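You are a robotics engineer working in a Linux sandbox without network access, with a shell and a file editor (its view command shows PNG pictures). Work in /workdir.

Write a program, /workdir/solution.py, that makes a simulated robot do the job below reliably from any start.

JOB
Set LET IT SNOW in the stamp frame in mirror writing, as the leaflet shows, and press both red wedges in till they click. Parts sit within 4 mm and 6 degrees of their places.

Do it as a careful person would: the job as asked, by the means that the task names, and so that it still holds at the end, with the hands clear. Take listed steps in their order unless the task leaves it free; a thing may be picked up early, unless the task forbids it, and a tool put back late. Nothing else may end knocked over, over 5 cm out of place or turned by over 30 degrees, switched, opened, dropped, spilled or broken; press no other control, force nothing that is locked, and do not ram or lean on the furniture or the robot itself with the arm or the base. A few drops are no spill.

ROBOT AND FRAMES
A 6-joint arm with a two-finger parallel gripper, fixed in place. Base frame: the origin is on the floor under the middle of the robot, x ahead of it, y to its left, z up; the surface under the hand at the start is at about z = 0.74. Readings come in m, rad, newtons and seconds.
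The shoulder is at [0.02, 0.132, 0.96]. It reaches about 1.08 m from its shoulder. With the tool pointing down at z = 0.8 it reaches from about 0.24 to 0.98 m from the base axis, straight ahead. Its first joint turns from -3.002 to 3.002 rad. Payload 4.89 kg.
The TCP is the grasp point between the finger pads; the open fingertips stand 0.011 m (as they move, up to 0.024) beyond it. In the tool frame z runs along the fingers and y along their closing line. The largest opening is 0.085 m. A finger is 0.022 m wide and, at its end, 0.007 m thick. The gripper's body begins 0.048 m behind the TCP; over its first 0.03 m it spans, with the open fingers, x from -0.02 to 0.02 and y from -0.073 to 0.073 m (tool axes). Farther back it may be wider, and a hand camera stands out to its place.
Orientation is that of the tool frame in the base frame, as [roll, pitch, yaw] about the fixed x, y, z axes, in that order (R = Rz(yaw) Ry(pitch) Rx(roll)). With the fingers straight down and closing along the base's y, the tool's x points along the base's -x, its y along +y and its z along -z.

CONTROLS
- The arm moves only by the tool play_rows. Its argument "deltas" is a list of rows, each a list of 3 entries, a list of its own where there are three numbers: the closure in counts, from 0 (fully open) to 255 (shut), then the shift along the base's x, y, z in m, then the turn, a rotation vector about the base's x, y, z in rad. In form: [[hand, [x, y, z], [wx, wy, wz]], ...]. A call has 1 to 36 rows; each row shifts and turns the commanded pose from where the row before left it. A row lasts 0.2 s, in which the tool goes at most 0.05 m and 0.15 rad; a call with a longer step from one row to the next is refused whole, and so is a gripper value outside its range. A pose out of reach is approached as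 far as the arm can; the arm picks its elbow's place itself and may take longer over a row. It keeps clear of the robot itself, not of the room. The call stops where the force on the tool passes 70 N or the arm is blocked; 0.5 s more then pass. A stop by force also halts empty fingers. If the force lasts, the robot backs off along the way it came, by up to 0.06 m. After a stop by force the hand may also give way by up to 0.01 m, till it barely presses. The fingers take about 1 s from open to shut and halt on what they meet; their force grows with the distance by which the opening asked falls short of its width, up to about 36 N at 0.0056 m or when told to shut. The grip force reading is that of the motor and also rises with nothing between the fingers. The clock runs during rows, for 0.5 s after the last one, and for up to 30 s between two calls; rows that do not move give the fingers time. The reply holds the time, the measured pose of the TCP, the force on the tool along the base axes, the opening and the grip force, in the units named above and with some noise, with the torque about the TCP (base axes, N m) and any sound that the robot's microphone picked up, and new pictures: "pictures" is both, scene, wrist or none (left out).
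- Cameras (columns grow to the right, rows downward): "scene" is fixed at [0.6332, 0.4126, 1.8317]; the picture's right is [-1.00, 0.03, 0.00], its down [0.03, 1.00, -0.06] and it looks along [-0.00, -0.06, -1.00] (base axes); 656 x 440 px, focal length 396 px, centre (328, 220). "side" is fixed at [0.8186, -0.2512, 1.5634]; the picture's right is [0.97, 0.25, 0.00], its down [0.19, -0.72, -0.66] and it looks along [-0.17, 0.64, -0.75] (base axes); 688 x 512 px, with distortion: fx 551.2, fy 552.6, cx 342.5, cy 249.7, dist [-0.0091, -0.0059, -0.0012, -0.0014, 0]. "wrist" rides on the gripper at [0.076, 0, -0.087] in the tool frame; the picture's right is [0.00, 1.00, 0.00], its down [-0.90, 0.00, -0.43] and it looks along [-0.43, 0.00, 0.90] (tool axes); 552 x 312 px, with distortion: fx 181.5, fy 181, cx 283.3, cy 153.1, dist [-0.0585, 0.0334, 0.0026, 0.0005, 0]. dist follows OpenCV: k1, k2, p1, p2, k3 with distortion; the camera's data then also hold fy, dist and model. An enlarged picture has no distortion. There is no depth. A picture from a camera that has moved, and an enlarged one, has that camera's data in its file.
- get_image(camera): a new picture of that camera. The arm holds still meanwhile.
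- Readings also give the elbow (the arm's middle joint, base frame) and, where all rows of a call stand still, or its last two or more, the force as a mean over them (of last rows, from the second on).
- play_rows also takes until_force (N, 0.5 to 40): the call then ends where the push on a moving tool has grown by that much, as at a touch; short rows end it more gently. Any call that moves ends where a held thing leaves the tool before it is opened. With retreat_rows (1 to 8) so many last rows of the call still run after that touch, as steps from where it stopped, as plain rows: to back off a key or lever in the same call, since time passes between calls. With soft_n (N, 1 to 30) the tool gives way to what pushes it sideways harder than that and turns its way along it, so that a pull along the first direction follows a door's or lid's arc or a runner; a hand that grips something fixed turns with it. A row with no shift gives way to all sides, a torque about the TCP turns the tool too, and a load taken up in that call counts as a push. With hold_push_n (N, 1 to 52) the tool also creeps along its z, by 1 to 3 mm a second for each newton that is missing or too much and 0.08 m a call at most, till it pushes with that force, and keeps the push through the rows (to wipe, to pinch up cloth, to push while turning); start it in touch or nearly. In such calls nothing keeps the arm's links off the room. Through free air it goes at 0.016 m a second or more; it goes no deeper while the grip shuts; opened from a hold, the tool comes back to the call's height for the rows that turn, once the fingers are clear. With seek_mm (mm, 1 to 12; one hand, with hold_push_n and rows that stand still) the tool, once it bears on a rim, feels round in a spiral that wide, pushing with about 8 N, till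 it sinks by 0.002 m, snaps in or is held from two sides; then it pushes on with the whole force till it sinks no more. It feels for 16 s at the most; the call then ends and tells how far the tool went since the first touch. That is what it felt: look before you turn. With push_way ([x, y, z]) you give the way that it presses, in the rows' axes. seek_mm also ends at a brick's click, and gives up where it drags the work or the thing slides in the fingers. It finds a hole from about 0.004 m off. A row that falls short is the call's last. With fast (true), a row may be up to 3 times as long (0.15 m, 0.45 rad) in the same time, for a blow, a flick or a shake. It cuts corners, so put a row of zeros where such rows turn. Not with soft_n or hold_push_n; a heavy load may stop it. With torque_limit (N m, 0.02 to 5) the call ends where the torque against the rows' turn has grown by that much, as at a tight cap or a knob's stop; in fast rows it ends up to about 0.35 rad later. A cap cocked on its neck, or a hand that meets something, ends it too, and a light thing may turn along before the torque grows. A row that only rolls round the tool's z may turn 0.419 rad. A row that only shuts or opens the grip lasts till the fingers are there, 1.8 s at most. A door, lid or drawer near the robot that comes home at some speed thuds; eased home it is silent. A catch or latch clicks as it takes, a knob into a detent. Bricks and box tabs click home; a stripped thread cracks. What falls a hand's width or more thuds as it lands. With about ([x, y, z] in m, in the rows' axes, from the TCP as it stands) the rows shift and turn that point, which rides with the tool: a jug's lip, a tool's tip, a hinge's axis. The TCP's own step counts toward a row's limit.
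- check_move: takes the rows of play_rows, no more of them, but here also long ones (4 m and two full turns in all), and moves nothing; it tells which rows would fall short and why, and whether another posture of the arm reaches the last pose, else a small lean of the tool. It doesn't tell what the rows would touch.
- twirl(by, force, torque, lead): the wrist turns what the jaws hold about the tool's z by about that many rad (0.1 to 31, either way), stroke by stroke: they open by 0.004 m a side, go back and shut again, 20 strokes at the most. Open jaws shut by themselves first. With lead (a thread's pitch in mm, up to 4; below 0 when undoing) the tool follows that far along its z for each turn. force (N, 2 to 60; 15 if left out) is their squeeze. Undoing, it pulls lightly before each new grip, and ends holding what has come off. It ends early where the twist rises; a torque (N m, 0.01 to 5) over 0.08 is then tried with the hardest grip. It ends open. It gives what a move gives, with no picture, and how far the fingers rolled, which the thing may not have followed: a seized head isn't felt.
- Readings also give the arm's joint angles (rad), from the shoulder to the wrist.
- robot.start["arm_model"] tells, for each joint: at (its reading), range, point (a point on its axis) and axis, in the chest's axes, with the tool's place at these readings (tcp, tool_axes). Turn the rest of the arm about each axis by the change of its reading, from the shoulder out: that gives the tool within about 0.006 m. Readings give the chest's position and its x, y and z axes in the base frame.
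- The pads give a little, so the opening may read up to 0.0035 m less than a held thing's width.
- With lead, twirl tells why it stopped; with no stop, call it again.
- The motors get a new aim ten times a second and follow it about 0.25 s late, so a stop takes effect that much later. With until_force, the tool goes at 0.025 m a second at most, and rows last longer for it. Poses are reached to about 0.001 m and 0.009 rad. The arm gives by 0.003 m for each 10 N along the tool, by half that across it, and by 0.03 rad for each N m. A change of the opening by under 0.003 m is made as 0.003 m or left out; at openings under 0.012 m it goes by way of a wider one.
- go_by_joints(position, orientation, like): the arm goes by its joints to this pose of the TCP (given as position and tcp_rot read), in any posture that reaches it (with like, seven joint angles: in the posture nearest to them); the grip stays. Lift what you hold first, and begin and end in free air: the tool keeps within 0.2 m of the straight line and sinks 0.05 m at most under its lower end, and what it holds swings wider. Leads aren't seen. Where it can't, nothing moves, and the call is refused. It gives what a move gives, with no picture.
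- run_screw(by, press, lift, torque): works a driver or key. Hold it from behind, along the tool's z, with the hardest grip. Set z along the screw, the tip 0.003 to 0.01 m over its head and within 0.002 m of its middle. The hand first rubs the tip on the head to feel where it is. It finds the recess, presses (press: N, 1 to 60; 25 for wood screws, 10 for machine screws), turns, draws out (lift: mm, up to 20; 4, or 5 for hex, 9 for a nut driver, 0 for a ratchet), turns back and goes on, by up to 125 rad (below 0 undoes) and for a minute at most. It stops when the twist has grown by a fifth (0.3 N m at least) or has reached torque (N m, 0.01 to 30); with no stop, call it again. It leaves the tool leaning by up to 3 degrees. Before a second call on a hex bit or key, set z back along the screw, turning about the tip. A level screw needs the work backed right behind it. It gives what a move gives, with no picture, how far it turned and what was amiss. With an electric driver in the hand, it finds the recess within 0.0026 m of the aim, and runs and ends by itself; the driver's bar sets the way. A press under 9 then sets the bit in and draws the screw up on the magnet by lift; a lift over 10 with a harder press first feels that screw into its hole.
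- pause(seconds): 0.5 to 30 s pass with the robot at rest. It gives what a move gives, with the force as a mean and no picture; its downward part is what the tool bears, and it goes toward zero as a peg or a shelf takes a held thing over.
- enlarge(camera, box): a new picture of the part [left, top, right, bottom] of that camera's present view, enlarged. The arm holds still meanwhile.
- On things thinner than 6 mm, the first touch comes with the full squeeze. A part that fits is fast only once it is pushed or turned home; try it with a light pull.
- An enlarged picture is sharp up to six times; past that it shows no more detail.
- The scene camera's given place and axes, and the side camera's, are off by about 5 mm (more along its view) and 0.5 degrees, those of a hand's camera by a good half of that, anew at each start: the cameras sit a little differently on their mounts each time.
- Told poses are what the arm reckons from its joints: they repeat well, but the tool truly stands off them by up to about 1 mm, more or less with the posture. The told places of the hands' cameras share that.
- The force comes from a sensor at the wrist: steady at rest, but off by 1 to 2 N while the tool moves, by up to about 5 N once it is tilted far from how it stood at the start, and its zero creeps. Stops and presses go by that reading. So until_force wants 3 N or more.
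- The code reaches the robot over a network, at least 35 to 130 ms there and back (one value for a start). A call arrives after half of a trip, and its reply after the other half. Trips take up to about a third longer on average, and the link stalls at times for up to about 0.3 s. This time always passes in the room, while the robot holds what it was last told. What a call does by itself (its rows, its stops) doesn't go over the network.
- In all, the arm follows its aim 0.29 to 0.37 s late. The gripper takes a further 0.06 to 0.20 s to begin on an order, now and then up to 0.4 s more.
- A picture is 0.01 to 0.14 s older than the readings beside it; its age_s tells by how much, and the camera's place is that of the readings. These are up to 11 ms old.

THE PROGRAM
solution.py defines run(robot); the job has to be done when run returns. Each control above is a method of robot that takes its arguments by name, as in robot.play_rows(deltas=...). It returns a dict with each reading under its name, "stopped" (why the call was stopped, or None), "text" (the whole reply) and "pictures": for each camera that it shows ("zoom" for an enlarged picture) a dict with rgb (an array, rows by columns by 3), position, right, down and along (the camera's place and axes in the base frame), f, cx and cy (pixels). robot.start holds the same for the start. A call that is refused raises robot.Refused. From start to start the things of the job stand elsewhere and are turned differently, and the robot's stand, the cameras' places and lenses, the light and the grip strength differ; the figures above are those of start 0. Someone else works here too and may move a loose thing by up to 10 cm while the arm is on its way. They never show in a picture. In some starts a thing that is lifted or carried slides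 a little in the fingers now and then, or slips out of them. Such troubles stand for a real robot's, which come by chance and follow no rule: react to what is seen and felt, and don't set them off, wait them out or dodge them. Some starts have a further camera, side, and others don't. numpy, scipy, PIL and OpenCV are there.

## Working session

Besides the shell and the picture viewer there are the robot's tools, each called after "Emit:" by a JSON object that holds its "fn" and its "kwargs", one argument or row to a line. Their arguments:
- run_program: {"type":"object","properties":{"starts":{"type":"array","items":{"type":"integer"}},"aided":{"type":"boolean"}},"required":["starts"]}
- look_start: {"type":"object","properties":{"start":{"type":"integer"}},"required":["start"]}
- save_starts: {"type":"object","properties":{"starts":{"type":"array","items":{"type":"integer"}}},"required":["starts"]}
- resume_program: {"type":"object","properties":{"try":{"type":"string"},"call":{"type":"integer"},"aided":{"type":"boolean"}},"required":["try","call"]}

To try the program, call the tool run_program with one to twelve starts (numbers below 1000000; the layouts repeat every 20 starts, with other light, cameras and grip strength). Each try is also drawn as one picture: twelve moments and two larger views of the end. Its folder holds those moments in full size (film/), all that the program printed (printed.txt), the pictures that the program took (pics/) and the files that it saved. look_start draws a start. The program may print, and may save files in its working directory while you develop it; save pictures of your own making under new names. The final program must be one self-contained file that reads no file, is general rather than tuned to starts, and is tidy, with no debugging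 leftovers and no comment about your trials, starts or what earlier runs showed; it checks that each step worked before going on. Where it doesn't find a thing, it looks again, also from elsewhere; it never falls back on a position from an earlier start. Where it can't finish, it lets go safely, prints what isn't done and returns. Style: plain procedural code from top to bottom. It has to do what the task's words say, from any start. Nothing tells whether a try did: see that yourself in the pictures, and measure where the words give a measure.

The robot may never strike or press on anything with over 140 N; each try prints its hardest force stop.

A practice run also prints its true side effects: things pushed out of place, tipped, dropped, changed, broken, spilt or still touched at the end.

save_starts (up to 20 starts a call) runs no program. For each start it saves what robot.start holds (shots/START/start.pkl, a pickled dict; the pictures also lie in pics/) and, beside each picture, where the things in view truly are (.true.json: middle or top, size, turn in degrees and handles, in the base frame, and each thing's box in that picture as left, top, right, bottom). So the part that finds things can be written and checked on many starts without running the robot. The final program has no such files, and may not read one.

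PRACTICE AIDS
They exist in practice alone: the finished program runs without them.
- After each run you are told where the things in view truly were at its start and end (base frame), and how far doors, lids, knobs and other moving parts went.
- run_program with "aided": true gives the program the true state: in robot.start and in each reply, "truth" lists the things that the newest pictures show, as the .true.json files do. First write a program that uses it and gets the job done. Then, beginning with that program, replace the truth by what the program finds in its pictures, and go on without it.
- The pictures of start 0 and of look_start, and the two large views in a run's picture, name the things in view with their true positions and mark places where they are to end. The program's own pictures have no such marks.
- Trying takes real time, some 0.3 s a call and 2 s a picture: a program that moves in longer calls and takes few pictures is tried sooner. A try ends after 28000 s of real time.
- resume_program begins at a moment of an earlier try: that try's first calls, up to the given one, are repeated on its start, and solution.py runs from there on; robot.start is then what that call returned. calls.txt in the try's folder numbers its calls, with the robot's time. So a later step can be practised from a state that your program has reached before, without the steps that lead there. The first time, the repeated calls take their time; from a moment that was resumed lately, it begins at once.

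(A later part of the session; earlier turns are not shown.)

```bash
cd /workdir && cat src/c_find.py src/d_stray.py
```

```text
# ---------------------------------------------------------------- finding things in a picture

TINTS = np.float32([[1, -1, 0], [0, 1, -1], [1 / 3, 1 / 3, 1 / 3]]).T
CELL = 2 * MM
SIGN_CELL = 0.5 * MM
HALF_TURN = pose(rotvec=Z * np.pi)

QUARTER_TURNS = [pose(rotvec=rotvec) for rotvec in Rotation.create_group("O").as_rotvec()]
UPRIGHT = np.eye(4)
ON_FRONT, ON_FLANK, ON_HEAD = pose(rotvec=X * np.pi / 2), pose(rotvec=Y * np.pi / 2), pose(rotvec=X * np.pi)

# For each family of parts: its shape, its colour, and the ways in which it usually lies and in which it may fall.
FAMILIES = {
    "stamp": (STAMP, WOOD, [UPRIGHT], [ON_FLANK, ON_FRONT, ON_HEAD]),
    "blank": (BLANK, GREY, [UPRIGHT], [ON_FRONT]),
    "bar": (BAR, BROWN, [UPRIGHT], [ON_FRONT]),
    "wedge": (WEDGE, RED, [ON_FRONT, UPRIGHT], [ON_FLANK, ON_HEAD]),
}


def likeness(rgb, colour):
    """How well each pixel has the colour, from 0 to 1."""
    miss = (((np.log(rgb) @ TINTS - np.float32(colour[0])) / np.float32(colour[1])) ** 2).sum(-1)
    return 1 / (1 + (miss / 5) ** 2)


def colour_share(view, plane, half, colour, blockers=()):
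    """How much of what can be seen of a rectangle has the colour."""
    points = carry(plane, [(x * half[0], y * half[1], 0) for x, y in product(np.linspace(-0.9, 0.9, 13), repeat=2)])
    match = likeness(sample(view.rgb, project(view, points)[None]), colour)[0]
    shown = ~hidden(view, points, [*view.hand, *blockers], -1.5 * MM)
    return float(match[shown].sum() / max(shown.sum(), 10))


def rectangles(view, middle, radius, half, colour, least):
    """The poses of level rectangles of this size and colour round the middle, the clearest first."""
    reach = radius + np.hypot(*half[:2]) + 3 * CELL
    rgb = cv2.resize(rectified(view, pose(middle), (reach, reach), CELL / 2), None, fx=0.5, fy=0.5, interpolation=cv2.INTER_AREA)
    layers = np.dstack([cv2.GaussianBlur(np.log(rgb) @ CONTRASTS, (0, 0), 0.7), likeness(rgb, colour)])
    centre, size = (len(rgb) - 1) / 2, rgb.shape[:2]
    cells = np.rint(np.asarray(half[:2]) / CELL).astype(int)
    best, yaws = np.zeros(size, np.float32), np.zeros(size)
    for yaw in range(0, 180, 6 if half[0] < 30 * MM else 3):
        warp = cv2.getRotationMatrix2D((centre, centre), yaw, 1)
        first, second, third, match = cv2.split(cv2.warpAffine(layers, warp, size))
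        score = 0
        for axis, kernel in enumerate([(1, 2 * cells[1] - 1), (2 * cells[0] - 1, 1)]):
            slope = np.sqrt(sum(cv2.Sobel(layer, -1, 1 - axis, axis, ksize=1) ** 2 for layer in (first, second, third)))
            edge, inside = cv2.blur(slope / (slope + 0.06), kernel), cv2.blur(match, kernel)
            for side in (1, -1):
                score += np.sqrt(np.abs(np.roll(edge, side * cells[axis], 1 - axis) ** 2
                                        * np.roll(inside, side * (cells[axis] - 1), 1 - axis)))
        score = cv2.warpAffine(score / 4, warp, size, flags=cv2.WARP_INVERSE_MAP | cv2.INTER_LINEAR)
        yaws[score > best] = yaw * DEG
        best = np.maximum(best, score)
    rows, columns = np.nonzero((best > least) & (best == cv2.dilate(best, np.ones((7, 7)))))
    found = sorted(zip(best[rows, columns], (columns - centre) * CELL, (rows - centre) * CELL, yaws[rows, columns]), reverse=True)
    return [pose(middle + [x, y, 0], Z * yaw) for _, x, y, yaw in found if np.hypot(x, y) < radius]


def sign_picture(width, lines):
    canvas = np.zeros((224, 176), np.uint8)
    for line in lines:
        cv2.polylines(canvas, [np.int32(np.array(line) * 8 + (88, 112))], False, 255, int(width * 8))
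    return cv2.GaussianBlur(cv2.resize(canvas, (44, 56), interpolation=cv2.INTER_AREA).astype(np.float32), (0, 0), 1)


SIGN_PICTURES = {name: sign_picture(*sign) for name, sign in SIGNS.items()}


def read_sign(view, where):
    """How well the sign on a stamp can be read, its name, and the stamp's pose with the sign upright."""
    face = where @ pose(Z * (STAMP.half[2] + 0.7 * RELIEF))
    readings = []
    for turn in (UPRIGHT, HALF_TURN):
        ink = np.clip(np.log(rectified(view, face @ turn, (12 * MM, 15 * MM), SIGN_CELL)) @ np.float32([1, -2, 1]), 0.1, 0.7)
        readings += [(float(cv2.matchTemplate(ink, picture, cv2.TM_CCOEFF_NORMED).max()), name, where @ turn)
                     for name, picture in SIGN_PICTURES.items() if ink.max() > 0.3]
    return max(readings, key=lambda reading: reading[0], default=(0.0, "stamp", where))


def spill(view, part, colours, blockers):
    """The share of the part's surroundings, just outside its rim, that has one of the colours."""
    ring = carry(part.pose, part.shape.points + np.sign(part.shape.points) * 3 * MM)
    match = np.max([likeness(sample(view.rgb, project(view, ring)[None]), colour)[0] for colour in colours], 0)
    beyond = 2 * ring - view.pose[:3, 3]
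    outside = ~hidden(view, beyond, [part], 1.5 * MM)
    return float(match[outside & ~hidden(view, beyond, blockers, 1.5 * MM)].sum() / max(outside.sum(), 1))


def judged(view, family, where, edge_score, blockers):
    """The part at this pose, scored by its edges, its sign or colour, and its surroundings."""
    shape, colour = FAMILIES[family][:2]
    part = SimpleNamespace(name=family, family=family, shape=shape, pose=where)
    sight = unit(view.pose[:3, 3] - where[:3, 3]) @ where[:3, :3]
    if family == "stamp" and sight[2] > 0.35:
        share, part.name, part.pose = read_sign(view, where)
    else:
        face = max(QUARTER_TURNS, key=lambda turn: turn[:3, 2] @ sight)
        half = extent(shape, inverse(face))
        share = colour_share(view, where @ face @ pose(Z * half[2]), half[:2] - 2 * MM, colour, blockers)
    alone = 1 - spill(view, part, [TIMBER] if family == "blank" else [TIMBER, colour], blockers)
    seen = in_picture(view, project(view, carry(where, shape.points))).mean()
    part.score = float(edge_score * min(1, share / 0.8) * min(1, alone / 0.9) * seen)
    return part


def fit_part(view, family, foot, stance, blockers):
    """The part that stands in this stance about on this foot."""
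    shape, _, usual, _ = FAMILIES[family]
    where = foot @ pose(Z * extent(shape, stance)[2]) @ stance
    where = search(view, shape, where, resting(6 * MM, 6 * DEG), (13, 13, 7), blockers)
    where, score = refine([view], shape, where, resting(2 * MM, 2 * DEG), blockers)
    return judged(view, family, where, score if any(stance is one for one in usual) else 0.87 * score, blockers)


def best_fit(view, family, foot, stances, blockers):
    """The likeliest part about on this foot, in any of the stances and any quarter turn."""
    fits = [fit_part(view, family, foot @ pose(rotvec=Z * k * np.pi / 2), stance, blockers)
            for stance in stances for k in range(2 if abs(stance[2, 2]) > 0.5 else 4)]
    return max(fits, key=lambda part: part.score)


def find_parts(view, middle, radius, family, stances, leaflet, blockers):
    """The parts of a family that lie round the middle and at its height, the surest first."""
    shape, colour = FAMILIES[family][:2]
    parts = []
    for stance in stances:
        half = extent(shape, stance)
        tops = rectangles(view, middle + Z * 2 * half[2], radius, half, colour, 0.3)
        feet = [shifted(top, -Z * 2 * half[2]) for top in tops]
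        feet = [foot for foot in feet if not hidden(view, foot[None, :3, 3], leaflet, 8 * MM)[0]]
        parts += [best_fit(view, family, foot, [stance], blockers) for foot in feet[:30]]
    kept = []
    for part in sorted(parts, key=lambda part: -part.score):
        if part.score > 0.1 and not any(covers(other, part.pose[:3, 3], 5 * MM) for other in kept + blockers):
            kept.append(part)
    return kept


def covers(part, point, margin):
    return (np.abs(carry(inverse(part.pose), point)) < part.shape.half + margin).all(-1)


def contents(frame, seats):
    return [thing(seat.shape, frame @ seat.filled) for seat in seats if seat.filled is not None]


def find_frame(view, middle, radius, seats):
    """The frame's pose, or None."""
    for top in rectangles(view, np.r_[middle[:2], TABLE + FLOOR + WALL], radius, (85 * MM, 69 * MM), BLACK, 0.15)[:5]:
        for turn in (UPRIGHT, HALF_TURN):
            where = top @ pose(-Z * WALL) @ turn
            where = search(view, FRAME, where, resting(15 * MM, 3 * DEG), (21, 21, 7), contents(where, seats))
            freedoms = resting(2 * MM, 2 * DEG) + [shift_freedom(view.pose[:3, 2] * 0.02)]
            where, score = refine([view], FRAME, where, freedoms, contents(where, seats))
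            marks = [colour_share(view, where @ pose([x, -63 * MM, WALL]), (9 * MM, 2 * MM), RED) for x in (-POCKET_X, POCKET_X)]
            if score > 0.45 and max(marks) > 0.4:
                return where
    return None


def find_leaflet(view, middle):
    """The space that the leaflet takes up, as a list of one thing, or of none."""
    away = heading(middle - FIRST_AXIS)
    behind = np.log(rectified(view, pose(middle + 0.28 * level(away), Z * away), (0.06, 0.12), CELL)).reshape(-1, 3) @ TINTS
    colour = np.median(behind[behind[:, 2] >= np.percentile(behind[:, 2], 75)], 0)
    paper = likeness(cv2.blur(rectified(view, pose(middle), (WORK_RADIUS, WORK_RADIUS), CELL), (3, 3)), (colour, PAPER_SPREAD)) > 0.5
    paper = cv2.morphologyEx(np.uint8(paper), cv2.MORPH_OPEN, np.ones((3, 3)))
    paper = cv2.morphologyEx(paper, cv2.MORPH_CLOSE, np.ones((7, 7)))
    outlines = cv2.findContours(paper, cv2.RETR_EXTERNAL, cv2.CHAIN_APPROX_SIMPLE)[0]
    hull = max((cv2.convexHull(points) for points in outlines), key=cv2.contourArea, default=None)
    if hull is None or not 0.025 < cv2.contourArea(hull) * CELL ** 2 < 0.35:
        return []
    corners = (hull[:, 0] - (len(paper) - 1) / 2) * CELL + middle[:2]
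    feet = []
    for yaw in away + np.arange(-135, -45) * DEG:
        along, back = (corners @ pose(rotvec=Z * yaw)[:2, :2]).T
        front = along[back < back.min() + 10 * MM]
        feet.append((np.ptp(front), pose(Z * TABLE, Z * yaw) @ pose([(front.min() + front.max()) / 2, back.min(), 0])))
    width = max(width for width, _ in feet)
    widest = [foot for span, foot in feet if span > width - 10 * MM]
    half = 215 + abs(width / 2 / MM - 210)
    sheet = solids_model([box((-half, half), (0, 100), (0, 310))], 15 * MM)
    return [thing(sheet, widest[len(widest) // 2] @ pose(rotvec=-X * 30 * DEG))]


def find_trays(view, middle):
    """The rims of the trays."""
    rgb = cv2.blur(rectified(view, pose(middle + Z * TRAY_RIM), (WORK_RADIUS, WORK_RADIUS), CELL), (3, 3))
    tinted = (rgb[..., 0] < 0.85 * rgb[..., 1:].max(2)) & (rgb.max(2) < 1.3)
    hues = [cv2.morphologyEx(np.uint8(tinted & (rgb.argmax(2) == hue)), cv2.MORPH_OPEN, np.ones((3, 3))) for hue in (1, 2)]
    trays = []
    for points in [points for hue in hues for points in cv2.findContours(hue, cv2.RETR_EXTERNAL, cv2.CHAIN_APPROX_SIMPLE)[0]]:
        centre, size, yaw = cv2.minAreaRect(points)
        x, y = np.array(size) * CELL / MM / 2
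        if min(x, y) > 90 and max(x, y) < 170:
            rim = solids_model([box(*spans, (0, TRAY_RIM / MM)) for side in (1, -1) for spans in
                                [((-x, x), (side * (y - 6), side * y)), ((side * (x - 6), side * x), (-y, y))]], 10 * MM)
            rim.half = np.array([x, y, 50]) * MM
            trays.append(thing(rim, pose(middle + np.r_[np.array(centre) - (len(rgb) - 1) / 2, 0] * CELL, Z * yaw * DEG)))
    return trays


# ---------------------------------------------------------------- finding a part that may lie in any way

def edge_field(view, blur):
    """The edges in a picture as complex numbers: their clearness, at twice the angle of the way across them."""
    layers = np.log(view.rgb) @ CONTRASTS
    field = ((cv2.Sobel(layers, -1, 1, 0) + 1j * cv2.Sobel(layers, -1, 0, 1)) ** 2).sum(2) / 64
    field /= np.abs(field) + 0.015 ** 2
    return (cv2.GaussianBlur(field.real, (0, 0), blur) + 1j * cv2.GaussianBlur(field.imag, (0, 0), blur)) * blur ** 0.5


def lookup(image, pixels):
    return image[tuple(np.clip(pixels[..., 1 - axis].astype(int), 0, image.shape[axis] - 1) for axis in (0, 1))]


def block_scores(view, block, places, turns, colours, blur):
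    """How well a plain block fits the picture in each of many poses."""
    points = places[:, None] + block.points @ turns.transpose(0, 2, 1)
    pixels = project(view, points)
    spans = (project(view, points + block.spans @ turns.transpose(0, 2, 1)) - pixels) @ [1, 1j]
    camera = np.einsum("ni,nij->nj", view.pose[:3, 3] - places, turns)
    shown = np.any([camera @ side.T > (block.points * side).sum(1) for side in (block.first, block.second)], 0)
    field = edge_field(view, blur / pixel_size(view, places[0]))
    edges = -(lookup(field, pixels) * spans.conj() ** 2).real / (np.abs(spans) ** 2 + 0.1)
    inside = lookup(np.max([likeness(view.rgb, colour) for colour in colours], 0), 0.75 * pixels + 0.25 * pixels.mean(1)[:, None])
    return (edges * shown).sum(1) / shown.sum(1) * (0.2 + inside.mean(1))


def find_stray(views, guess, floor, known, random):
    """The part that best fits all the views, in any pose near the guess and clear of the known parts."""
    shape, colour = FAMILIES[guess.family][:2]
    block = solids_model([box(*np.outer(shape.half / MM, (-1, 1)))], shape.half.max() / 2 if shape is not BAR else 15 * MM)
    colours = [colour, RED] if shape is STAMP else [colour]
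    swing = 1 / np.sqrt(shape.half @ shape.half - shape.half ** 2)

    def scores(places, turns, blur):
        clear = places[:, 2] - np.abs(turns[:, 2]) @ shape.half > floor - 3 * MM
        for one in known:
            clear &= ~covers(one, places, 0.7 * shape.half.min())
        return clear * np.mean([block_scores(view, block, places, turns, colours, blur) for view in views], 0)

    def scattered(turns, spread):
        return turns @ Rotation.from_rotvec(random.normal(size=(len(turns), 3)) * swing * spread).as_matrix()

    places = np.r_[guess.pose[:2, 3], floor] + random.uniform((-40, -40, 6), (40, 40, 46), (200000, 3)) * MM
    tint = np.min([lookup(cv2.blur(np.max([likeness(view.rgb, one) for one in colours], 0), (21, 21)), project(view, places))
                   for view in views], 0)
    for one in known:
        tint *= ~covers(one, places, 0.7 * shape.half.min())
    places = places[np.argsort(-np.minimum(tint, 0.7) * random.uniform(0.3, 1, len(tint)))[:30000]]
    turns = scattered(np.tile(guess.pose[:3, :3], (len(places), 1, 1)), 20 * MM)
    best = np.argsort(-scores(places, turns, 2.5 * MM))[:300]
    places, turns = places[best], turns[best]
    for spread in np.geomspace(2.5, 0.4, 14) * MM:
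        places, turns = np.repeat(places, 24, 0), np.repeat(turns, 24, 0)
        moved = np.arange(len(places)) % 24 > 0
        places[moved] += random.normal(size=(moved.sum(), 3)) * spread
        turns[moved] = scattered(turns[moved], spread)
        merit = scores(places, turns, max(spread, 0.6 * MM)).reshape(-1, 24)
        best = np.argsort(-merit.max(1))[:len(merit) * 4 // 5]
        best = 24 * best + merit.argmax(1)[best]
        places, turns = places[best], turns[best]
    fits = []
    alike = [turn for turn in QUARTER_TURNS if np.abs(extent(shape, turn) - shape.half).max() < 2 * MM]
    for place, rotation in zip(places[:3], turns):
        for turn in alike:
            where = pose(place, Rotation.from_matrix(rotation).as_rotvec()) @ turn
            where, score = refine(views, shape, where, FREE, known)
            seen = [judged(view, guess.family, where, score, known) for view in views]
            part = max(seen, key=lambda one: (one.name != one.family, one.score))
            part.score = np.mean([one.score for one in seen]) * (1 if part.name != part.family or shape is not STAMP else 0.9)
            fits.append(part)
    return max(fits, key=lambda part: part.score)
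```

```bash
cd /workdir && cat src/e_arm.py src/f_look.py src/g_bench.py
```

```text
# ---------------------------------------------------------------- moving the arm

FIRST_AXIS = np.array([0.06, 0.0, 0.96])
WRIST_OFFSET, WRIST_LINK, HAND_LENGTH, ARM_LENGTH = 0.133, 0.1, 0.242, 0.8
WRIST_LIMIT = 2.95
BODY_RADIUS = 0.4


class Setback(Exception):
    """A step did not go as it should."""


def downward(position, yaw, lean=(0, 0, 0)):
    """The tool's pose with the fingers down and its x along the yaw, then leaned."""
    return pose(position, lean) @ pose(rotvec=Z * yaw) @ pose(rotvec=X * np.pi)


def lean_of(tool):
    return unit(np.cross(-Z, tool[:3, 2])) * np.arccos(np.clip(-tool[2, 2], -1, 1))


def radius_of(position):
    return np.linalg.norm((position - FIRST_AXIS)[:2])


def neutral_yaw(position):
    """The tool's yaw at which the last joint stands in the middle of its range."""
    return heading(position - FIRST_AXIS) - np.arcsin(WRIST_OFFSET / radius_of(position)) + np.pi


def wrist_angle(tool):
    return wrap(neutral_yaw(tool[:3, 3]) - heading(turned(tool, -lean_of(tool))[:3, 0]))


def reachable(tool):
    wrist = carry(tool, -Z * HAND_LENGTH)
    stretch = np.hypot(np.sqrt(max(radius_of(wrist) ** 2 - WRIST_OFFSET ** 2, 0)) - WRIST_LINK, wrist[2] - FIRST_AXIS[2])
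    limit = WRIST_LIMIT - np.linalg.norm(lean_of(tool))
    return 0.18 < stretch < ARM_LENGTH and abs(wrist_angle(tool)) < limit


def between(start, goal, count):
    """Poses along the straight line, wide of the robot's body and with the last joint in its range."""
    first, last = (np.r_[tool[:3, 3], wrist_angle(tool), lean_of(tool)] for tool in (start, goal))
    nearest = min(BODY_RADIUS, radius_of(first[:3]), radius_of(last[:3]))
    poses = []
    for state in np.linspace(first, last, count + 1):
        position = state[:3] + level(heading(state[:3] - FIRST_AXIS)) * max(nearest - radius_of(state[:3]), 0)
        poses.append(downward(position, neutral_yaw(position) - state[3], state[4:]))
    return poses


def path(start, goal, step):
    """The poses after the start, no more than the step and one row's turn apart."""
    coarse = between(start, goal, 12)
    rows = max(max(np.linalg.norm((b - a)[:3, 3]) / step, np.linalg.norm(rotvec_between(a, b)) / 0.13)
               for a, b in zip(coarse, coarse[1:]))
    return between(start, goal, int(12 * rows) + 1)[1:]


def take_readings(arm, reply):
    arm.reply = reply
    arm.tool = pose(reply["position"], Rotation.from_euler("xyz", reply["tcp_rot"]).as_rotvec())


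def play(arm, poses, **options):
    """Runs through the poses and tells whether the arm got to the last one."""
    for first in range(0, len(poses), 36):
        chunk = poses[first:first + 36]
        rows = [[arm.closure, (goal - start)[:3, 3].tolist(), rotvec_between(start, goal).tolist()]
                for start, goal in zip([arm.aim] + chunk, chunk)]
        take_readings(arm, arm.robot.play_rows(deltas=rows, **options))
        miss = np.r_[(arm.tool - chunk[-1])[:3, 3], rotvec_between(chunk[-1], arm.tool)]
        arrived = not arm.reply["stopped"] and np.linalg.norm(miss[:3]) < 4 * MM
        # The aim is drawn towards the measured pose, so that the two never drift apart.
        arm.aim = displaced(chunk[-1], miss / 4) if arrived else arm.tool
        if arm.held:
            arm.held.part.pose = arm.tool @ arm.held.grip
        if arm.held and arm.reply["grip_width"] < 8 * MM:
            name, arm.held = arm.held.part.name, None
            raise Setback(f"the {name} slipped out of the fingers")
        if not arrived:
            return False
    return True


def move(arm, goal, step=0.04):
    """Goes to the goal through free air."""
    if not play(arm, path(arm.aim, goal, step)):
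        raise Setback(f"the arm did not get where it was sent ({arm.reply['stopped']})")


def nudge(arm, shift):
    move(arm, shifted(arm.aim, shift), step=12 * MM)


def feel(arm, goal, force=3.5, step=1.2 * MM):
    """Goes slowly towards the goal and tells whether something stopped the hand."""
    return not play(arm, path(arm.aim, goal, step), until_force=force)


# ---------------------------------------------------------------- the hand

WIDE_OPEN = 85 * MM
CAMERA_BODY = solids_model([box((62, 102), (-16, 16), (-120, -78))], 8 * MM)


def fingertip(opening):
    """How far the fingertips stand beyond the TCP."""
    return np.interp(opening / MM, [0, 10, 18, 28, 35, 45, 65, 85], [24.2, 24.7, 24.6, 24, 23.1, 21.9, 17.9, 11.1]) * MM


@cache
def gripper_shape(opening_mm):
    tip, inner = fingertip(opening_mm * MM) / MM, opening_mm / 2
    solids = [box((-38, 38), (-40, 40), (-170, -70)), box((-20, 20), (-inner - 35, inner + 35), (-78, -48))]
    for side in (1, -1):
        solids += [box((-11, 11), (side * inner, side * (inner + thickness)), span) for thickness, span in
                   [(7, (tip - 6, tip)), (13.5, (tip - 38, tip - 6)), (30, (-48, tip - 38))]]
    return solids_model(solids, 4 * MM)


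def gripper(tool, opening):
    return thing(gripper_shape(round(opening / MM)), tool)


def hand(tool, opening):
    return [gripper(tool, opening), thing(CAMERA_BODY, tool)]


def load(arm, tool):
    return [thing(arm.held.shape, tool @ arm.held.grip)] if arm.held else []


def set_opening(arm, opening):
    """Drives the fingers to an opening; at zero they shut with their whole force."""
    closure = int(np.clip(round((85.4 * MM - opening) / (0.334 * MM)), 0, 255))
    if closure != arm.closure:
        arm.closure = closure
        play(arm, [arm.aim] * 3)


# ---------------------------------------------------------------- looking

def enlarged(arm, camera, corners):
    return arm.robot.enlarge(camera=camera, box=[int(round(value)) for value in corners])["pictures"]["zoom"]


def table_colour(view, middle, half):
    """The commonest colour round the middle."""
    colours = rectified(view, pose(middle), (half, half), half / 40).reshape(-1, 3)
    tints = np.log(colours) @ TINTS / BARE[1]
    near = np.linalg.norm(tints[::37, None] - tints, axis=2) < 0.7
    return np.median(colours[near[near.sum(1).argmax()]], 0)


def scene_view(arm, camera_pose):
    """A sharp picture of the work area, put together from enlarged parts of the scene camera's view."""
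    picture = arm.robot.get_image(camera="scene")["pictures"]["scene"]
    plain = make_view(picture, camera_pose)
    middle = onto_plane(plain, plain.centre, TABLE)
    zoom = int(np.ceil(pixel_size(plain, middle) / (0.75 * MM)))
    whole = {key: zoom * picture[key] for key in ("f", "cx", "cy")}
    whole["rgb"] = cv2.resize(picture["rgb"].astype(np.float32), None, fx=zoom, fy=zoom)
    tile = plain.size / zoom
    for corner in product(range(zoom), repeat=2):
        low, high = np.floor(corner * tile).astype(int), np.minimum(np.ceil((corner + np.ones(2)) * tile).astype(int), plain.size)
        if np.linalg.norm(onto_plane(plain, np.clip(plain.centre, low, high), TABLE) - middle) < WORK_RADIUS:
            part = enlarged(arm, "scene", np.r_[low, high])
            exposure = picture["rgb"][low[1]:high[1], low[0]:high[0]].mean((0, 1)) / part["rgb"].mean((0, 1))
            scale = whole["f"] / part["f"]
            warp = np.array([[scale, 0, whole["cx"] - 0.5 - scale * (part["cx"] - 0.5)],
                             [0, scale, whole["cy"] - 0.5 - scale * (part["cy"] - 0.5)]])
            cv2.warpAffine(np.float32(part["rgb"] * exposure), warp, whole["rgb"].shape[1::-1], whole["rgb"],
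                           cv2.INTER_LINEAR, cv2.BORDER_TRANSPARENT)
    view = make_view(whole, camera_pose)
    view.rgb /= table_colour(view, middle, 0.3)
    return view


def wrist_view(arm, point, half):
    """An enlarged picture from the hand's camera that reaches at least so far round the point."""
    plain = make_view(arm.robot.start["pictures"]["wrist"], arm.tool @ arm.mount)
    span = plain.size * np.clip(2 * half / pixel_size(plain, point) / plain.size[1], 1 / 6, 1)
    low = np.clip(project(plain, point) - span / 2, 0, plain.size - span)
    view = make_view(enlarged(arm, "wrist", np.r_[low, low + span]), plain.pose, arm.table_colour)
    view.hand = [gripper(arm.tool, arm.reply["grip_width"])]
    return view


# ---------------------------------------------------------------- getting about over the table

CARRY_HEIGHT, WARY_HEIGHT = TABLE + 48 * MM, TABLE + 85 * MM


def outward(position):
    return level(heading(position - FIRST_AXIS))


def raised(arm, tool):
    """The pose lifted till the hand and its load pass over all the parts."""
    return shifted(tool, Z * max(arm.safe_height - lowest(hand(tool, 0) + load(arm, tool)), 0))


def within_reach(tool):
    """The pose leaned outward about the fingertips as far as the arm needs to get there."""
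    axis, tips = np.cross(outward(tool[:3, 3]), Z), carry(tool, Z * fingertip(0))
    leaned = [turned(tool, axis * lean * DEG, tips) for lean in range(0, 30, 3)]
    return next((one for one in leaned if reachable(one)), tool)


def pulled_back(tool, distance):
    position = tool[:3, 3] - outward(tool[:3, 3]) * np.clip(radius_of(tool[:3, 3]) - BODY_RADIUS, 0, distance)
    return downward(position, neutral_yaw(position) - wrist_angle(tool), lean_of(tool))


def travel(arm, bench, goal):
    """Goes up, and then over the parts and wide of the leaflet to the goal."""
    above = raised(arm, arm.aim)
    if above[2, 3] > arm.aim[2, 3] + 2 * MM:
        move(arm, above, step=12 * MM)
    routes = [[goal]] + [[pulled_back(above, distance), pulled_back(goal, distance), goal] for distance in (0.06, 0.15)]

    def leeway(route):
        tools = [tool for start, end in zip([above] + route, route) for tool in between(start, end, 10)]
        return min(gap([one for tool in tools for one in hand(tool, WIDE_OPEN) + load(arm, tool)], bench.leaflet), 15 * MM)

    for stop in max(routes, key=lambda route: round(leeway(route) / (3 * MM))):
        move(arm, stop)


def placed(bench):
    return contents(bench.frame, bench.seats)


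def obstacles(bench, but=None):
    loose = [part for part in bench.parts if part is not but]
    return [thing(FRAME, bench.frame)] + placed(bench) + loose + bench.trays + bench.leaflet


def in_frame(bench, position, margin=0.0):
    return bool((np.abs(carry(inverse(bench.frame), position)[:2]) < np.array([INSIDE_X, INSIDE_Y]) + margin).all())


def ground(bench, position):
    """The height of the surface under a place."""
    on_tray = any(covers(tray, position, 0) for tray in bench.trays)
    return bench.frame[2, 3] - (0 if in_frame(bench, position) else FLOOR - TRAY_FLOOR * on_tray)


def grounded(view, bench, part):
    """The part's pose moved along the line of sight till it rests on the surface."""
    sight = part.pose[:3, 3] - view.pose[:3, 3]
    return shifted(part.pose, sight / sight[2] * (ground(bench, part.pose[:3, 3]) - lowest([part])))


# ---------------------------------------------------------------- knowing where things are

FRAME_CORNERS = np.array(list(product((-85, 85), (-69, 69), (6,)))) * MM

# The last joint's angle, the TCP's height over the frame, and the frame's middle along the tool's x and y.
CALIBRATION_VIEWS = [(0, 0.14, 0.025, 0), (1.1, 0.1, 0.03, 0.04), (2.2, 0.13, 0.04, 0), (0.4, 0.08, 0.05, -0.04),
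                     (-1.1, 0.15, -0.02, -0.03), (-2.2, 0.1, 0.04, 0.03)]


def park(arm, bench, choice):
    """Takes the arm out of the scene camera's way, to the best place or a later choice."""
    view = make_view(arm.robot.start["pictures"]["scene"], bench.scene_pose)
    headings = np.clip(heading(bench.middle - FIRST_AXIS) + np.array([-40, 0, 40]) * DEG, -1.1, 1.1)
    spots = [FIRST_AXIS + BODY_RADIUS * level(angle) for angle in headings]
    spots.sort(key=lambda spot: -np.linalg.norm(
        onto_plane(view, project(view, [spot, spot + 0.3 * Z]), TABLE) - bench.middle, axis=1).min())
    spot = spots[choice % len(spots)]
    travel(arm, bench, downward(spot, neutral_yaw(spot)))


def overview(arm, bench, choice):
    """The scene camera's view with the arm out of the way, and the frame's pose in it."""
    park(arm, bench, choice)
    view = scene_view(arm, bench.scene_pose)
    frame = find_frame(view, bench.middle, 0.4, bench.seats)
    if frame is None:
        raise Setback("the frame was not found")
    bench.leaflet = find_leaflet(view, frame[:3, 3] - Z * FLOOR)
    return view, frame


def over(place, angle, height, ahead=0.0, aside=0.0):
    """A pose of the tool over a place, with the last joint at an angle."""
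    return within_reach(downward(place + Z * height, neutral_yaw(place) - angle) @ pose([-ahead, -aside, 0]))


def sight_frame(arm, bench):
    """Finds the frame from close by, and takes the table's colour from its surroundings."""
    travel(arm, bench, over(bench.frame[:3, 3], *CALIBRATION_VIEWS[0]))
    set_opening(arm, WIDE_OPEN)
    arm.table_colour = 1.0
    view = wrist_view(arm, bench.frame[:3, 3], 0.2)
    arm.table_colour = table_colour(view, bench.frame[:3, 3], 0.14)
    view.rgb /= arm.table_colour
    frame = find_frame(view, bench.frame[:3, 3], 0.12, bench.seats)
    if frame is None:
        raise Setback("the frame is not where it was seen")
    bench.frame = shifted(frame, Z * (bench.frame - frame)[2, 3])


def touch_floor(arm, bench):
    """Feels for the height of the frame's floor."""
    set_opening(arm, 0)
    tool = over(bench.frame[:3, 3], 0, fingertip(0))
    travel(arm, bench, raised(arm, tool))
    move(arm, shifted(tool, Z * 20 * MM))
    touched = feel(arm, shifted(tool, -Z * 10 * MM))
    height = lowest([gripper(arm.tool, 0)]) + 0.3 * MM
    nudge(arm, Z * 45 * MM)
    if not touched:
        raise Setback("the frame's floor was not felt")
    bench.frame[2, 3] = height


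def calibrate(arm, bench):
    """Works out how the hand's camera sits, from views of the frame all round."""
    set_opening(arm, WIDE_OPEN)
    sights = []
    for stand in CALIBRATION_VIEWS:
        travel(arm, bench, over(bench.frame[:3, 3], *stand))
        view = wrist_view(arm, bench.frame[:3, 3], 0.13)
        where = search(view, FRAME, bench.frame, resting(12 * MM, 2 * DEG, 6 * MM), (19, 19, 5, 5))
        tilts = [turn_freedom(X * DEG), turn_freedom(Y * DEG)]
        where, score = refine([view], FRAME, where, resting(3 * MM, 2 * DEG, 3 * MM) + tilts)
        if score > 0.5:
            sights.append((arm.tool, carry(inverse(view.pose) @ where, FRAME_CORNERS)))

    def corrected(change):
        return arm.mount @ pose(change[:3], change[3:6]), displaced(bench.frame, np.r_[change[6:8], 0, 0, 0, change[8]])

    def misses(change):
        mount, frame = corrected(change)
        return np.ravel([carry(tool @ mount, seen) - carry(frame, FRAME_CORNERS) for tool, seen in sights])

    if len(sights) < 4:
        raise Setback("the frame was not seen clearly")
    fit = least_squares(misses, np.zeros(9), loss="soft_l1", f_scale=0.5 * MM, x_scale=MM)
    if np.median(np.abs(fit.fun)) > 0.8 * MM:
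        raise Setback("the views of the frame do not agree")
    arm.mount, bench.frame = corrected(fit.x)


def locate_frame(arm, bench, choice):
    """Finds the frame; the first time, it also brings the hand's camera into line with the arm."""
    frame = overview(arm, bench, choice)[1]
    bench.frame = shifted(frame, Z * ((bench.frame[2, 3] if arm.calibrated else TABLE + FLOOR) - frame[2, 3]))
    sight_frame(arm, bench)
    if not arm.calibrated:
        touch_floor(arm, bench)
        calibrate(arm, bench)
        arm.calibrated = True
    check_frame(arm, bench)


def check_frame(arm, bench):
    """Corrects the frame's place by a look from where the hand is."""
    view = wrist_view(arm, bench.frame[:3, 3], 0.11)
    blockers = load(arm, arm.tool) + placed(bench)
    where = search(view, FRAME, bench.frame, resting(3 * MM, 1 * DEG), (9, 9, 3), blockers)
    where, score = refine([view], FRAME, where, resting(2 * MM, 1 * DEG), blockers)
    if score < 0.4:
        raise Setback("the frame is not where it was")
    bench.frame = where


def free_spot(view, bench):
    """A bare place on the table in front of the frame, for setting a part down."""
    middle = bench.frame[:3, 3] - Z * FLOOR
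    back = -outward(middle)
    spots = [middle + back * way + np.cross(Z, back) * side for way in (0.15, 0.18, 0.21) for side in (0, -0.06, 0.06)]

    def merit(spot):
        crowding = sum(max(0.13 - apart(part.pose, pose(spot)), 0) for part in bench.parts)
        bare = colour_share(view, pose(spot), (0.08, 0.08), BARE)
        return bare - 10 * crowding - 10 * max(BODY_RADIUS + 0.02 - radius_of(spot), 0) - abs(radius_of(spot) - 0.5)

    return max(spots, key=merit)


def wanted(bench, family):
    """How many parts of the family are neither set nor known to lie somewhere."""
    return (sum(seat.family == family and seat.filled is None for seat in bench.seats)
            - sum(part.family == family for part in bench.parts))


def look_round(arm, bench, guess):
    """The part near a guess, in whatever way it lies, from views all round it; or None."""
    place = np.r_[guess.pose[:2, 3], bench.frame[2, 3]]
    views = []
    for angle in (-2, 0, 2):
        tools = [over(place, angle + turn, 0.13, -0.02) for turn in (0, -0.5, 0.5)]
        travel(arm, bench, max(tools, key=lambda tool: min(gap(hand(tool, WIDE_OPEN), bench.leaflet), 15 * MM)))
        set_opening(arm, WIDE_OPEN)
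        views.append(wrist_view(arm, place + Z * 20 * MM, guess.shape.half.max() + 50 * MM))
    known = placed(bench) + [part for part in bench.parts if part is not guess]
    part = find_stray(views, guess, place[2] - FLOOR, known, bench.random)
    return part if part.score > 0.5 else None


def survey(arm, bench, choice):
    """Finds the parts that are still to be set, and what stands round them."""
    view, frame = overview(arm, bench, choice)
    if apart(frame, bench.frame) > 30 * MM or abs(rotvec_between(frame, bench.frame)[2]) > 3 * DEG:
        raise Setback("the frame has been moved")
    view.pose = bench.scene_pose = shifted(bench.scene_pose, (bench.frame - frame)[:3, 3])
    middle = bench.frame[:3, 3] - Z * FLOOR
    bench.leaflet = find_leaflet(view, middle)
    bench.trays = find_trays(view, middle)
    bench.parts, doubts = [], []
    for family, (_, _, usual, fallen) in FAMILIES.items():
        found = []
        for stances in (usual, usual + fallen):
            if sum(part.score > 0.75 for part in found) < wanted(bench, family):
                found = find_parts(view, middle + Z * TRAY_FLOOR, WORK_RADIUS, family, stances, bench.leaflet, placed(bench))
        for part in found:
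            part.pose = grounded(view, bench, part)
        sure = [part for part in found if part.score > 0.6][:wanted(bench, family)]
        bench.parts += sure
        doubts += found[len(sure):len(sure) + 3]
    for guess in bench.handled[-1:] + doubts:
        if wanted(bench, guess.family):
            part = look_round(arm, bench, guess)
            bench.parts += [part] if part else []
    bench.stage = free_spot(view, bench)
```

```bash
cd /workdir && cat src/h_grasp.py src/i_set.py src/z_run.py
```

```text
# ---------------------------------------------------------------- choosing a grasp

PICK_PLAY, RELEASE_PLAY = 5 * MM, 4 * MM
HOVER = 35 * MM


def upright(where):
    return where[2, 2] > 0.7


def grasps(part, leans):
    """The ways to take a part from above: the tool's pose, the part's pose in the tool, the way in, and a cost."""
    for turn in QUARTER_TURNS:
        square, half = part.pose @ turn, extent(part.shape, inverse(turn))
        if square[2, 2] < -0.7 and half[1] < 20 * MM:
            slides = (0, -20, 20, -40, 40) if half[0] > 30 * MM else (0,)
            relief = RELIEF * round(turn[2, 1]) * (part.shape is STAMP)
            width = 2 * half[1] + abs(relief)
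            back = pose(-Z * fingertip(width))
            for depth, slide, (pitch, roll) in product((11, 7.5, 4.5), slides, leans):
                tips = square @ pose([slide * MM, relief / 2, depth * MM - half[2]], Y * pitch * DEG)
                yield SimpleNamespace(tool=tips @ pose(rotvec=X * roll * DEG) @ back, grip=inverse(tips @ back) @ part.pose,
                                      up=unit(Z - square[:3, 1] * square[2, 1]), width=width,
                                      cost=8 / depth + abs(slide) / 25 + abs(pitch) / 8 + abs(roll) / 3 + abs(relief) / MM)


PLAIN_LEANS = list(product((0, -8, 8, -16, 16), (0,))) + list(product((0,), (-5, 5, -10, 10)))
TURNING_LEANS = list(product((-35, 35, -55, 55), (0,)))


def room(bench, part, tool, opening):
    """How far the hand stays from everything but the part."""
    things = hand(tool, opening)
    return min(lowest(things) - ground(bench, tool[:3, 3]), gap(things, obstacles(bench, part)))


def plan(bench, part, targets, leans=PLAIN_LEANS):
    """The best grasp with which the part can be taken and let go at one of the targets, or None."""
    options = []
    for grasp, target in product(grasps(part, leans), targets):
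        release = target @ inverse(grasp.grip)
        if release[2, 2] < -0.5 and all(reachable(shifted(tool, Z * lift)) for tool in (grasp.tool, release) for lift in (0, HOVER)):
            twist = abs(wrist_angle(grasp.tool)) + abs(wrist_angle(release))
            sideways = abs(lean_of(release) @ np.cross(Z, outward(release[:3, 3])))
            repeats = sum(np.abs(tool - grasp.tool).max() < 0.05 and apart(tool, grasp.tool) < 5 * MM for tool in bench.tried)
            options.append((grasp.cost + twist / 20 + sideways / 2 + 2 * repeats, grasp, target))
    best, least, rooms = None, np.inf, {}
    for cost, grasp, target in sorted(options, key=lambda option: option[0]):
        if cost >= least:
            break
        if id(grasp) not in rooms:
            rooms[id(grasp)] = room(bench, part, grasp.tool, grasp.width + PICK_PLAY)
        cost += max(2 - rooms[id(grasp)] / MM, 0)
        if cost < least and rooms[id(grasp)] > 0 and room(bench, part, target @ inverse(grasp.grip), grasp.width + RELEASE_PLAY) > 0:
            best, least = SimpleNamespace(**vars(grasp), target=target), cost
    return best


def on_stage(bench, part, stance):
    """Poses all round in which the part could stand on the free spot."""
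    middle = bench.stage + Z * extent(part.shape, stance)[2]
    return [turned(shifted(stance, middle - stance[:3, 3]), Z * yaw * DEG) for yaw in range(0, 360, 30)]


def nearest_stance(where):
    return max(QUARTER_TURNS, key=lambda turn: turn[2, :3] @ where[2, :3])


def onward_plan(bench, part, seat):
    """A plan that brings an upright part to its seat, or turns any other part towards upright."""
    if upright(part.pose):
        turns = [UPRIGHT] if part.name in ONE_WAY_UP else [UPRIGHT, HALF_TURN]
        return plan(bench, part, [bench.frame @ seat.entry @ turn for turn in turns])
    stances = [UPRIGHT] if part.pose[2, 2] > -0.7 else [ON_FRONT, ON_FLANK]
    return plan(bench, part, [where for stance in stances for where in on_stage(bench, part, stance)], TURNING_LEANS)


def next_plan(bench, part, seat):
    """The onward plan, or else one that sets the part down where an onward plan can be made; or None.

    Without a seat, it is a plan that only takes the part to the free spot.
    """
    best = onward_plan(bench, part, seat) if seat else None
    if best is None:
        here, handy = part.pose, []
        for where in on_stage(bench, part, nearest_stance(here)):
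            part.pose = where
            handy += [where] if seat is None or onward_plan(bench, part, seat) else []
        part.pose = here
        best = plan(bench, part, handy) or plan(bench, part, handy, TURNING_LEANS)
    return best


# ---------------------------------------------------------------- picking up and setting down

def inspect(arm, bench, part):
    """Brings the part's pose up to date by a look from where the hand is, or else from all round."""
    middle = part.pose[:3, 3]
    view = wrist_view(arm, middle, np.linalg.norm(part.shape.half) + 25 * MM)
    side = min(part.pose[:3, :3].T, key=lambda axis: abs(axis[2]))
    foot = pose(np.r_[middle[:2], ground(bench, middle)], Z * heading(side))
    seen = best_fit(view, part.family, foot, FAMILIES[part.family][2], [thing(FRAME, bench.frame)] + placed(bench))
    if seen.score > 0.7:
        for other in bench.parts + bench.trays:
            other.pose = shifted(other.pose, (seen.pose[:3, 3] - middle) * [1, 1, 0] * (apart(other.pose, seen.pose) < 0.2))
    else:
        seen = look_round(arm, bench, part)
    if seen is None:
        raise Setback(f"the {part.name} is not where it was seen")
    part.pose, part.name = seen.pose, seen.name


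def hover(arm, tool):
    return raised(arm, shifted(tool, Z * HOVER))


def pick(arm, bench, part, grasp):
    bench.tried.append(grasp.tool)
    near = shifted(grasp.tool, grasp.up * HOVER)
    travel(arm, bench, raised(arm, near))
    set_opening(arm, grasp.width + PICK_PLAY)
    if arm.aim[2, 3] > near[2, 3] + 10 * MM:
        move(arm, near, step=12 * MM)
    if feel(arm, grasp.tool, 5, 4 * MM):
        raise Setback(f"the fingers met something beside the {part.name}")
    grip = inverse(arm.tool) @ grasp.tool @ grasp.grip
    grip[1, 3], grip[:3, :3] = grasp.grip[1, 3], grasp.grip[:3, :3]
    set_opening(arm, 0)
    bench.parts = [other for other in bench.parts if other is not part]
    bench.handled.append(part)
    if not -4 * MM < arm.reply["grip_width"] - grasp.width < 1.5 * MM:
        set_opening(arm, max(grasp.width, arm.reply["grip_width"]) + PICK_PLAY)
        raise Setback(f"the {part.name} did not come to lie between the fingers")
    arm.held = SimpleNamespace(part=part, shape=part.shape, grip=grip, width=grasp.width)
    arm.safe_height = max([CARRY_HEIGHT] + [carry(other.pose, other.shape.points)[:, 2].max() + 10 * MM for other in bench.parts])


def check_load(arm, bench):
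    """Sees how the part lies between the fingers, and tells whether that could be made out."""
    where = arm.tool @ arm.held.grip
    view = wrist_view(arm, where[:3, 3], np.linalg.norm(arm.held.shape.half) + 15 * MM)
    blockers = placed(bench)
    x, y, z = arm.tool[:3, :3].T
    slips = [shift_freedom(x * 6 * MM), shift_freedom(z * 6 * MM), turn_freedom(y * 8 * DEG)]
    starts = [where, search(view, arm.held.shape, where, slips, (13, 13, 9), blockers)]
    freedoms = [slip / 6 for slip in slips] + [shift_freedom(y * 0.5 * MM)]
    fits = [refine([view], arm.held.shape, start, freedoms, blockers) for start in starts]
    where, score = fits[fits[1][1] > fits[0][1] + 0.03]
    if score > 0.45:
        arm.held.grip = inverse(arm.tool) @ where
    return score > 0.45


def let_go(arm, play):
    """Opens the fingers a little and lifts them clear."""
    width, arm.held = max(arm.held.width, arm.reply["grip_width"]), None
    set_opening(arm, width + play)
    move(arm, hover(arm, arm.aim), step=8 * MM)


def set_down(arm, bench, target):
    """Puts the held part on the table."""
    part = arm.held.part
    travel(arm, bench, raised(arm, target @ inverse(arm.held.grip)))
    leeway = 8 * MM if check_load(arm, bench) else 25 * MM
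    tool = target @ inverse(arm.held.grip)
    move(arm, shifted(tool, Z * leeway), step=12 * MM)
    feel(arm, shifted(tool, -Z * leeway))
    let_go(arm, 2 * PICK_PLAY)
    part.pose = target
    bench.parts.append(part)


def take(arm, bench, part, seat):
    """Looks at the part from close by and picks it up; gives the pose that it is to be brought to."""
    grasp = next_plan(bench, part, seat)
    travel(arm, bench, hover(arm, grasp.tool if grasp else over(part.pose[:3, 3], 0, 30 * MM)))
    set_opening(arm, WIDE_OPEN)
    inspect(arm, bench, part)
    if seat and part.name not in (seat.name, seat.family):
        raise Setback(f"what was taken for the {seat.name} is the {part.name}")
    grasp = next_plan(bench, part, seat)
    if grasp is None:
        neighbours = [other for other in bench.parts if other is not part and gap([part], [other]) < 20 * MM]
        if seat and neighbours:
            set_down(arm, bench, take(arm, bench, min(neighbours, key=lambda other: gap([part], [other])), None))
        raise Setback(f"there is no room to grip the {part.name}")
    pick(arm, bench, part, grasp)
    return grasp.target


def fetch(arm, bench, part, seat):
    """Gets the part into the hand in a way that suits its seat, by way of the free spot where needed."""
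    for _ in range(5):
        target = take(arm, bench, part, seat)
        if in_frame(bench, target[:3, 3]):
            return target
        set_down(arm, bench, target)
    raise Setback(f"the {part.name} could not be brought upright")


# ---------------------------------------------------------------- setting the parts in the frame

PRESS_FORCES = (22, 32, 40)


def make_seat(name, x, y, entry, snugs=()):
    """A part's place in the frame in mm, the offset at which it is let down, and the ways it is then slid."""
    family = name if name in FAMILIES else "stamp"
    shape = FAMILIES[family][0]
    home = pose([x * MM, y * MM, shape.half[2]])
    return SimpleNamespace(name=name, family=family, shape=shape, home=home, entry=shifted(home, np.array(entry) * MM),
                           snugs=snugs, filled=None, confirmed=False, clicked=False)


def make_seats():
    """The places in the leaflet's order."""
    seats = []
    for row, y, bar_entry in zip(ROWS, (42, -6), [(0, -17, 0.5), (0, -10.5, 9.5)]):
        seats += [make_seat(name, 61.2 - 24 * k, y, (-1.5, -1.5, 1), [X, Y]) for k, name in enumerate(row[:0:-1])]
        seats += [make_seat(row[0], -60, y, (0, -1.5, 1), [Y]), make_seat("bar", 0, y - 24, bar_entry)]
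    return seats + [make_seat("wedge", side * POCKET_X / MM, -48, (0, 0, 1.5)) for side in (1, -1)]


def lower_in(arm, bench, seat, entry):
    """Lets the held part down into the frame, a little to one side where it catches."""
    for aside in np.array([0, 1, -1, 2, -2]) * MM:
        if not check_load(arm, bench):
            raise Setback(f"the {seat.name} does not lie in the fingers as it did")
        tool = bench.frame @ pose(X * aside) @ entry @ inverse(arm.held.grip)
        move(arm, shifted(tool, Z * (30 * MM - lowest([thing(seat.shape, entry)]))), step=12 * MM)
        feel(arm, tool, step=2 * MM)
        if arm.tool[2, 3] - tool[2, 3] < 1.5 * MM:
            return
        nudge(arm, Z * 10 * MM)
    raise Setback(f"the {seat.name} does not go down into its place")


def fingers_at(bench, x, y, z):
    """The tool's pose with the shut fingertips at this place in the frame, broadside to the rows."""
    tools = [downward(carry(bench.frame, [x, y, z + fingertip(0)]), heading(side * bench.frame[:3, 0])) for side in (1, -1)]
    return within_reach(min(tools, key=lambda tool: abs(wrist_angle(tool))))


def push_bar(arm, bench, seat):
    """Pushes a bar up to its row with the shut fingers."""
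    set_opening(arm, 0)
    behind = seat.entry[1, 3] - 19 * MM
    over_wall = behind < -INSIDE_Y + 9 * MM
    tool = fingers_at(bench, 0, behind, WALL if over_wall else 0)
    travel(arm, bench, raised(arm, tool))
    move(arm, shifted(tool, Z * 18 * MM), step=12 * MM)
    feel(arm, shifted(tool, -Z * 3 * MM if over_wall else Z * 8 * MM))
    if over_wall:
        nudge(arm, Z * 1 * MM)
    feel(arm, shifted(arm.aim, bench.frame[:3, 1] * (seat.home[1, 3] - behind - 12 * MM)), 7, 2 * MM)
    nudge(arm, -bench.frame[:3, 1] * 2 * MM + Z * 2 * MM)


def see_seat(arm, bench, seat):
    """Tells whether the right part sits in the seat the right way round, and notes its pose."""
    home = bench.frame @ seat.home
    view = wrist_view(arm, home[:3, 3], np.linalg.norm(seat.shape.half) + 15 * MM)
    blockers = [thing(FRAME, bench.frame)] + contents(bench.frame, [other for other in bench.seats if other is not seat])
    where, score = refine([view], seat.shape, bench.frame @ seat.filled, resting(1 * MM, 2 * DEG), blockers)
    if seat.family == "bar" and score < 0.5 and seat.confirmed:
        # Hemmed in by the rows, a bar shows no edges of its own and is known by its colour.
        where, score = bench.frame @ seat.filled, 0.7
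    part = judged(view, seat.family, where, score, blockers)
    squareness = part.pose[:3, 0] @ home[:3, 0]
    sits = (part.score > 0.45 and part.name == seat.name and apart(part.pose, home) < 3 * MM
            and (squareness if seat.name in ONE_WAY_UP else abs(squareness)) > np.cos(5 * DEG))
    if sits:
        seat.filled, seat.confirmed = inverse(bench.frame) @ part.pose, True
    return sits


def review(arm, bench):
    """Looks over the filled seats from above, and gives those that are amiss from every side."""
    amiss = [seat for seat in bench.seats if seat.filled is not None]
    for angle in (0, 1.6, -1.6):
        if amiss:
            travel(arm, bench, over(bench.frame[:3, 3], angle, 0.13, 0.025))
            set_opening(arm, WIDE_OPEN)
            check_frame(arm, bench)
            amiss = [seat for seat in amiss if not see_seat(arm, bench, seat)]
    return amiss


def put_in(arm, bench, seat, target):
    """Sets the held part in its seat and checks that it sits there."""
    entry = inverse(bench.frame) @ target
    travel(arm, bench, raised(arm, target @ inverse(arm.held.grip)))
    check_frame(arm, bench)
    lower_in(arm, bench, seat, entry)
    seat.filled, seat.confirmed = seat.home, False
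    for way in seat.snugs:
        feel(arm, shifted(arm.aim, bench.frame[:3, :3] @ way * 5 * MM), step=0.8 * MM)
    let_go(arm, RELEASE_PLAY)
    if seat.family == "bar":
        push_bar(arm, bench, seat)
        move(arm, hover(arm, arm.aim), step=12 * MM)
    set_opening(arm, WIDE_OPEN)
    if not see_seat(arm, bench, seat) and review(arm, bench):
        raise Setback(f"the {seat.name} does not sit in its place")


def press_wedge(arm, bench, seat):
    """Presses a wedge down with the shut fingers till it clicks."""
    set_opening(arm, 0)
    above = (*seat.filled[:2, 3], 2 * seat.shape.half[2])
    travel(arm, bench, raised(arm, fingers_at(bench, *above)))
    check_frame(arm, bench)
    tool = fingers_at(bench, *above)
    move(arm, shifted(tool, Z * 12 * MM), step=12 * MM)
    for force in PRESS_FORCES:
        feel(arm, shifted(tool, -Z * 15 * MM), force)
        sunk = force == PRESS_FORCES[-1] and arm.tool[2, 3] < tool[2, 3] + 0.3 * MM
        seat.clicked = "snap" in str(arm.reply.get("heard")) or sunk
        if seat.clicked:
            break
    nudge(arm, Z * 30 * MM)
    if not seat.clicked:
        raise Setback("the wedge did not click")


def fill(arm, bench, seat):
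    fitting = ([part for part in bench.parts if part.name == seat.name]
               or [part for part in bench.parts if part.name == seat.family])
    if not fitting:
        raise Setback(f"the {seat.name} was not found")
    latest = bench.handled[-1].pose if bench.handled else bench.frame
    put_in(arm, bench, seat, fetch(arm, bench, min(fitting, key=lambda part: apart(part.pose, latest)), seat))


# ---------------------------------------------------------------- the job

ATTEMPTS = 20


def put_aside(arm, bench):
    """Empties the hand onto the free spot."""
    if arm.held:
        part = arm.held.part
        poses = on_stage(bench, part, nearest_stance(part.pose))
        set_down(arm, bench, min(poses, key=lambda where: abs(wrist_angle(where @ inverse(arm.held.grip)))))


def take_stock(arm, bench, choice):
    """Finds the loose parts, and takes out of the frame whatever does not sit rightly in it."""
    for _ in range(5):
        arm.safe_height = WARY_HEIGHT
        survey(arm, bench, choice)
        strays = [part for part in bench.parts if in_frame(bench, part.pose[:3, 3], 12 * MM)]
        if strays:
            set_down(arm, bench, take(arm, bench, max(strays, key=lambda part: part.pose[2, 3]), None))
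            continue
        amiss = review(arm, bench)
        if not amiss:
            return
        for seat in amiss:
            seat.filled = None
            bench.handled.append(SimpleNamespace(family=seat.family, shape=seat.shape, pose=bench.frame @ seat.home))
    raise Setback("the frame could not be cleared")


def do_job(arm, bench, choice):
    """Does what is left of the job, beginning with a fresh look at everything."""
    put_aside(arm, bench)
    locate_frame(arm, bench, choice)
    if not any(seat.clicked for seat in bench.seats):
        take_stock(arm, bench, choice)
        for seat in bench.seats:
            if seat.filled is None:
                fill(arm, bench, seat)
        if review(arm, bench):
            raise Setback("not every part sits in its place")
    for seat in bench.seats:
        if seat.family == "wedge" and not seat.clicked:
            press_wedge(arm, bench, seat)
    return review(arm, bench)


def withdraw(arm, bench):
    """Sets down whatever is in the hand, and takes the arm clear."""
    for choice in range(3):
        try:
            put_aside(arm, bench)
            return park(arm, bench, choice)
        except (Setback, arm.robot.Refused) as setback:
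            print(f"Setback: {setback}.")


def run(robot):
    pictures = robot.start["pictures"]
    arm = SimpleNamespace(robot=robot, closure=0, held=None, table_colour=1.0, calibrated=False, safe_height=WARY_HEIGHT)
    take_readings(arm, robot.start)
    arm.aim = arm.tool
    arm.mount = inverse(arm.tool) @ told_pose(pictures["wrist"])
    scene = make_view(pictures["scene"], told_pose(pictures["scene"]))
    bench = SimpleNamespace(scene_pose=scene.pose, middle=onto_plane(scene, scene.centre, TABLE), seats=make_seats(),
                            leaflet=[], handled=[], tried=[], random=np.random.default_rng(0))
    amiss = []
    for attempt in range(ATTEMPTS):
        try:
            amiss = do_job(arm, bench, attempt)
            break
        except (Setback, robot.Refused) as setback:
            print(f"Setback: {setback}.")
            arm.safe_height = WARY_HEIGHT
    withdraw(arm, bench)
    undone = [f"the {seat.name} is not in its place" for seat in bench.seats if seat.filled is None]
    undone += [f"the {seat.name} may be out of place" for seat in amiss]
    undone += ["a wedge has not clicked" for seat in bench.seats if seat.family == "wedge" and not seat.clicked]
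    print(f"Not done: {'; '.join(undone)}." if undone else "LET IT SNOW is set and both wedges have clicked.")
```

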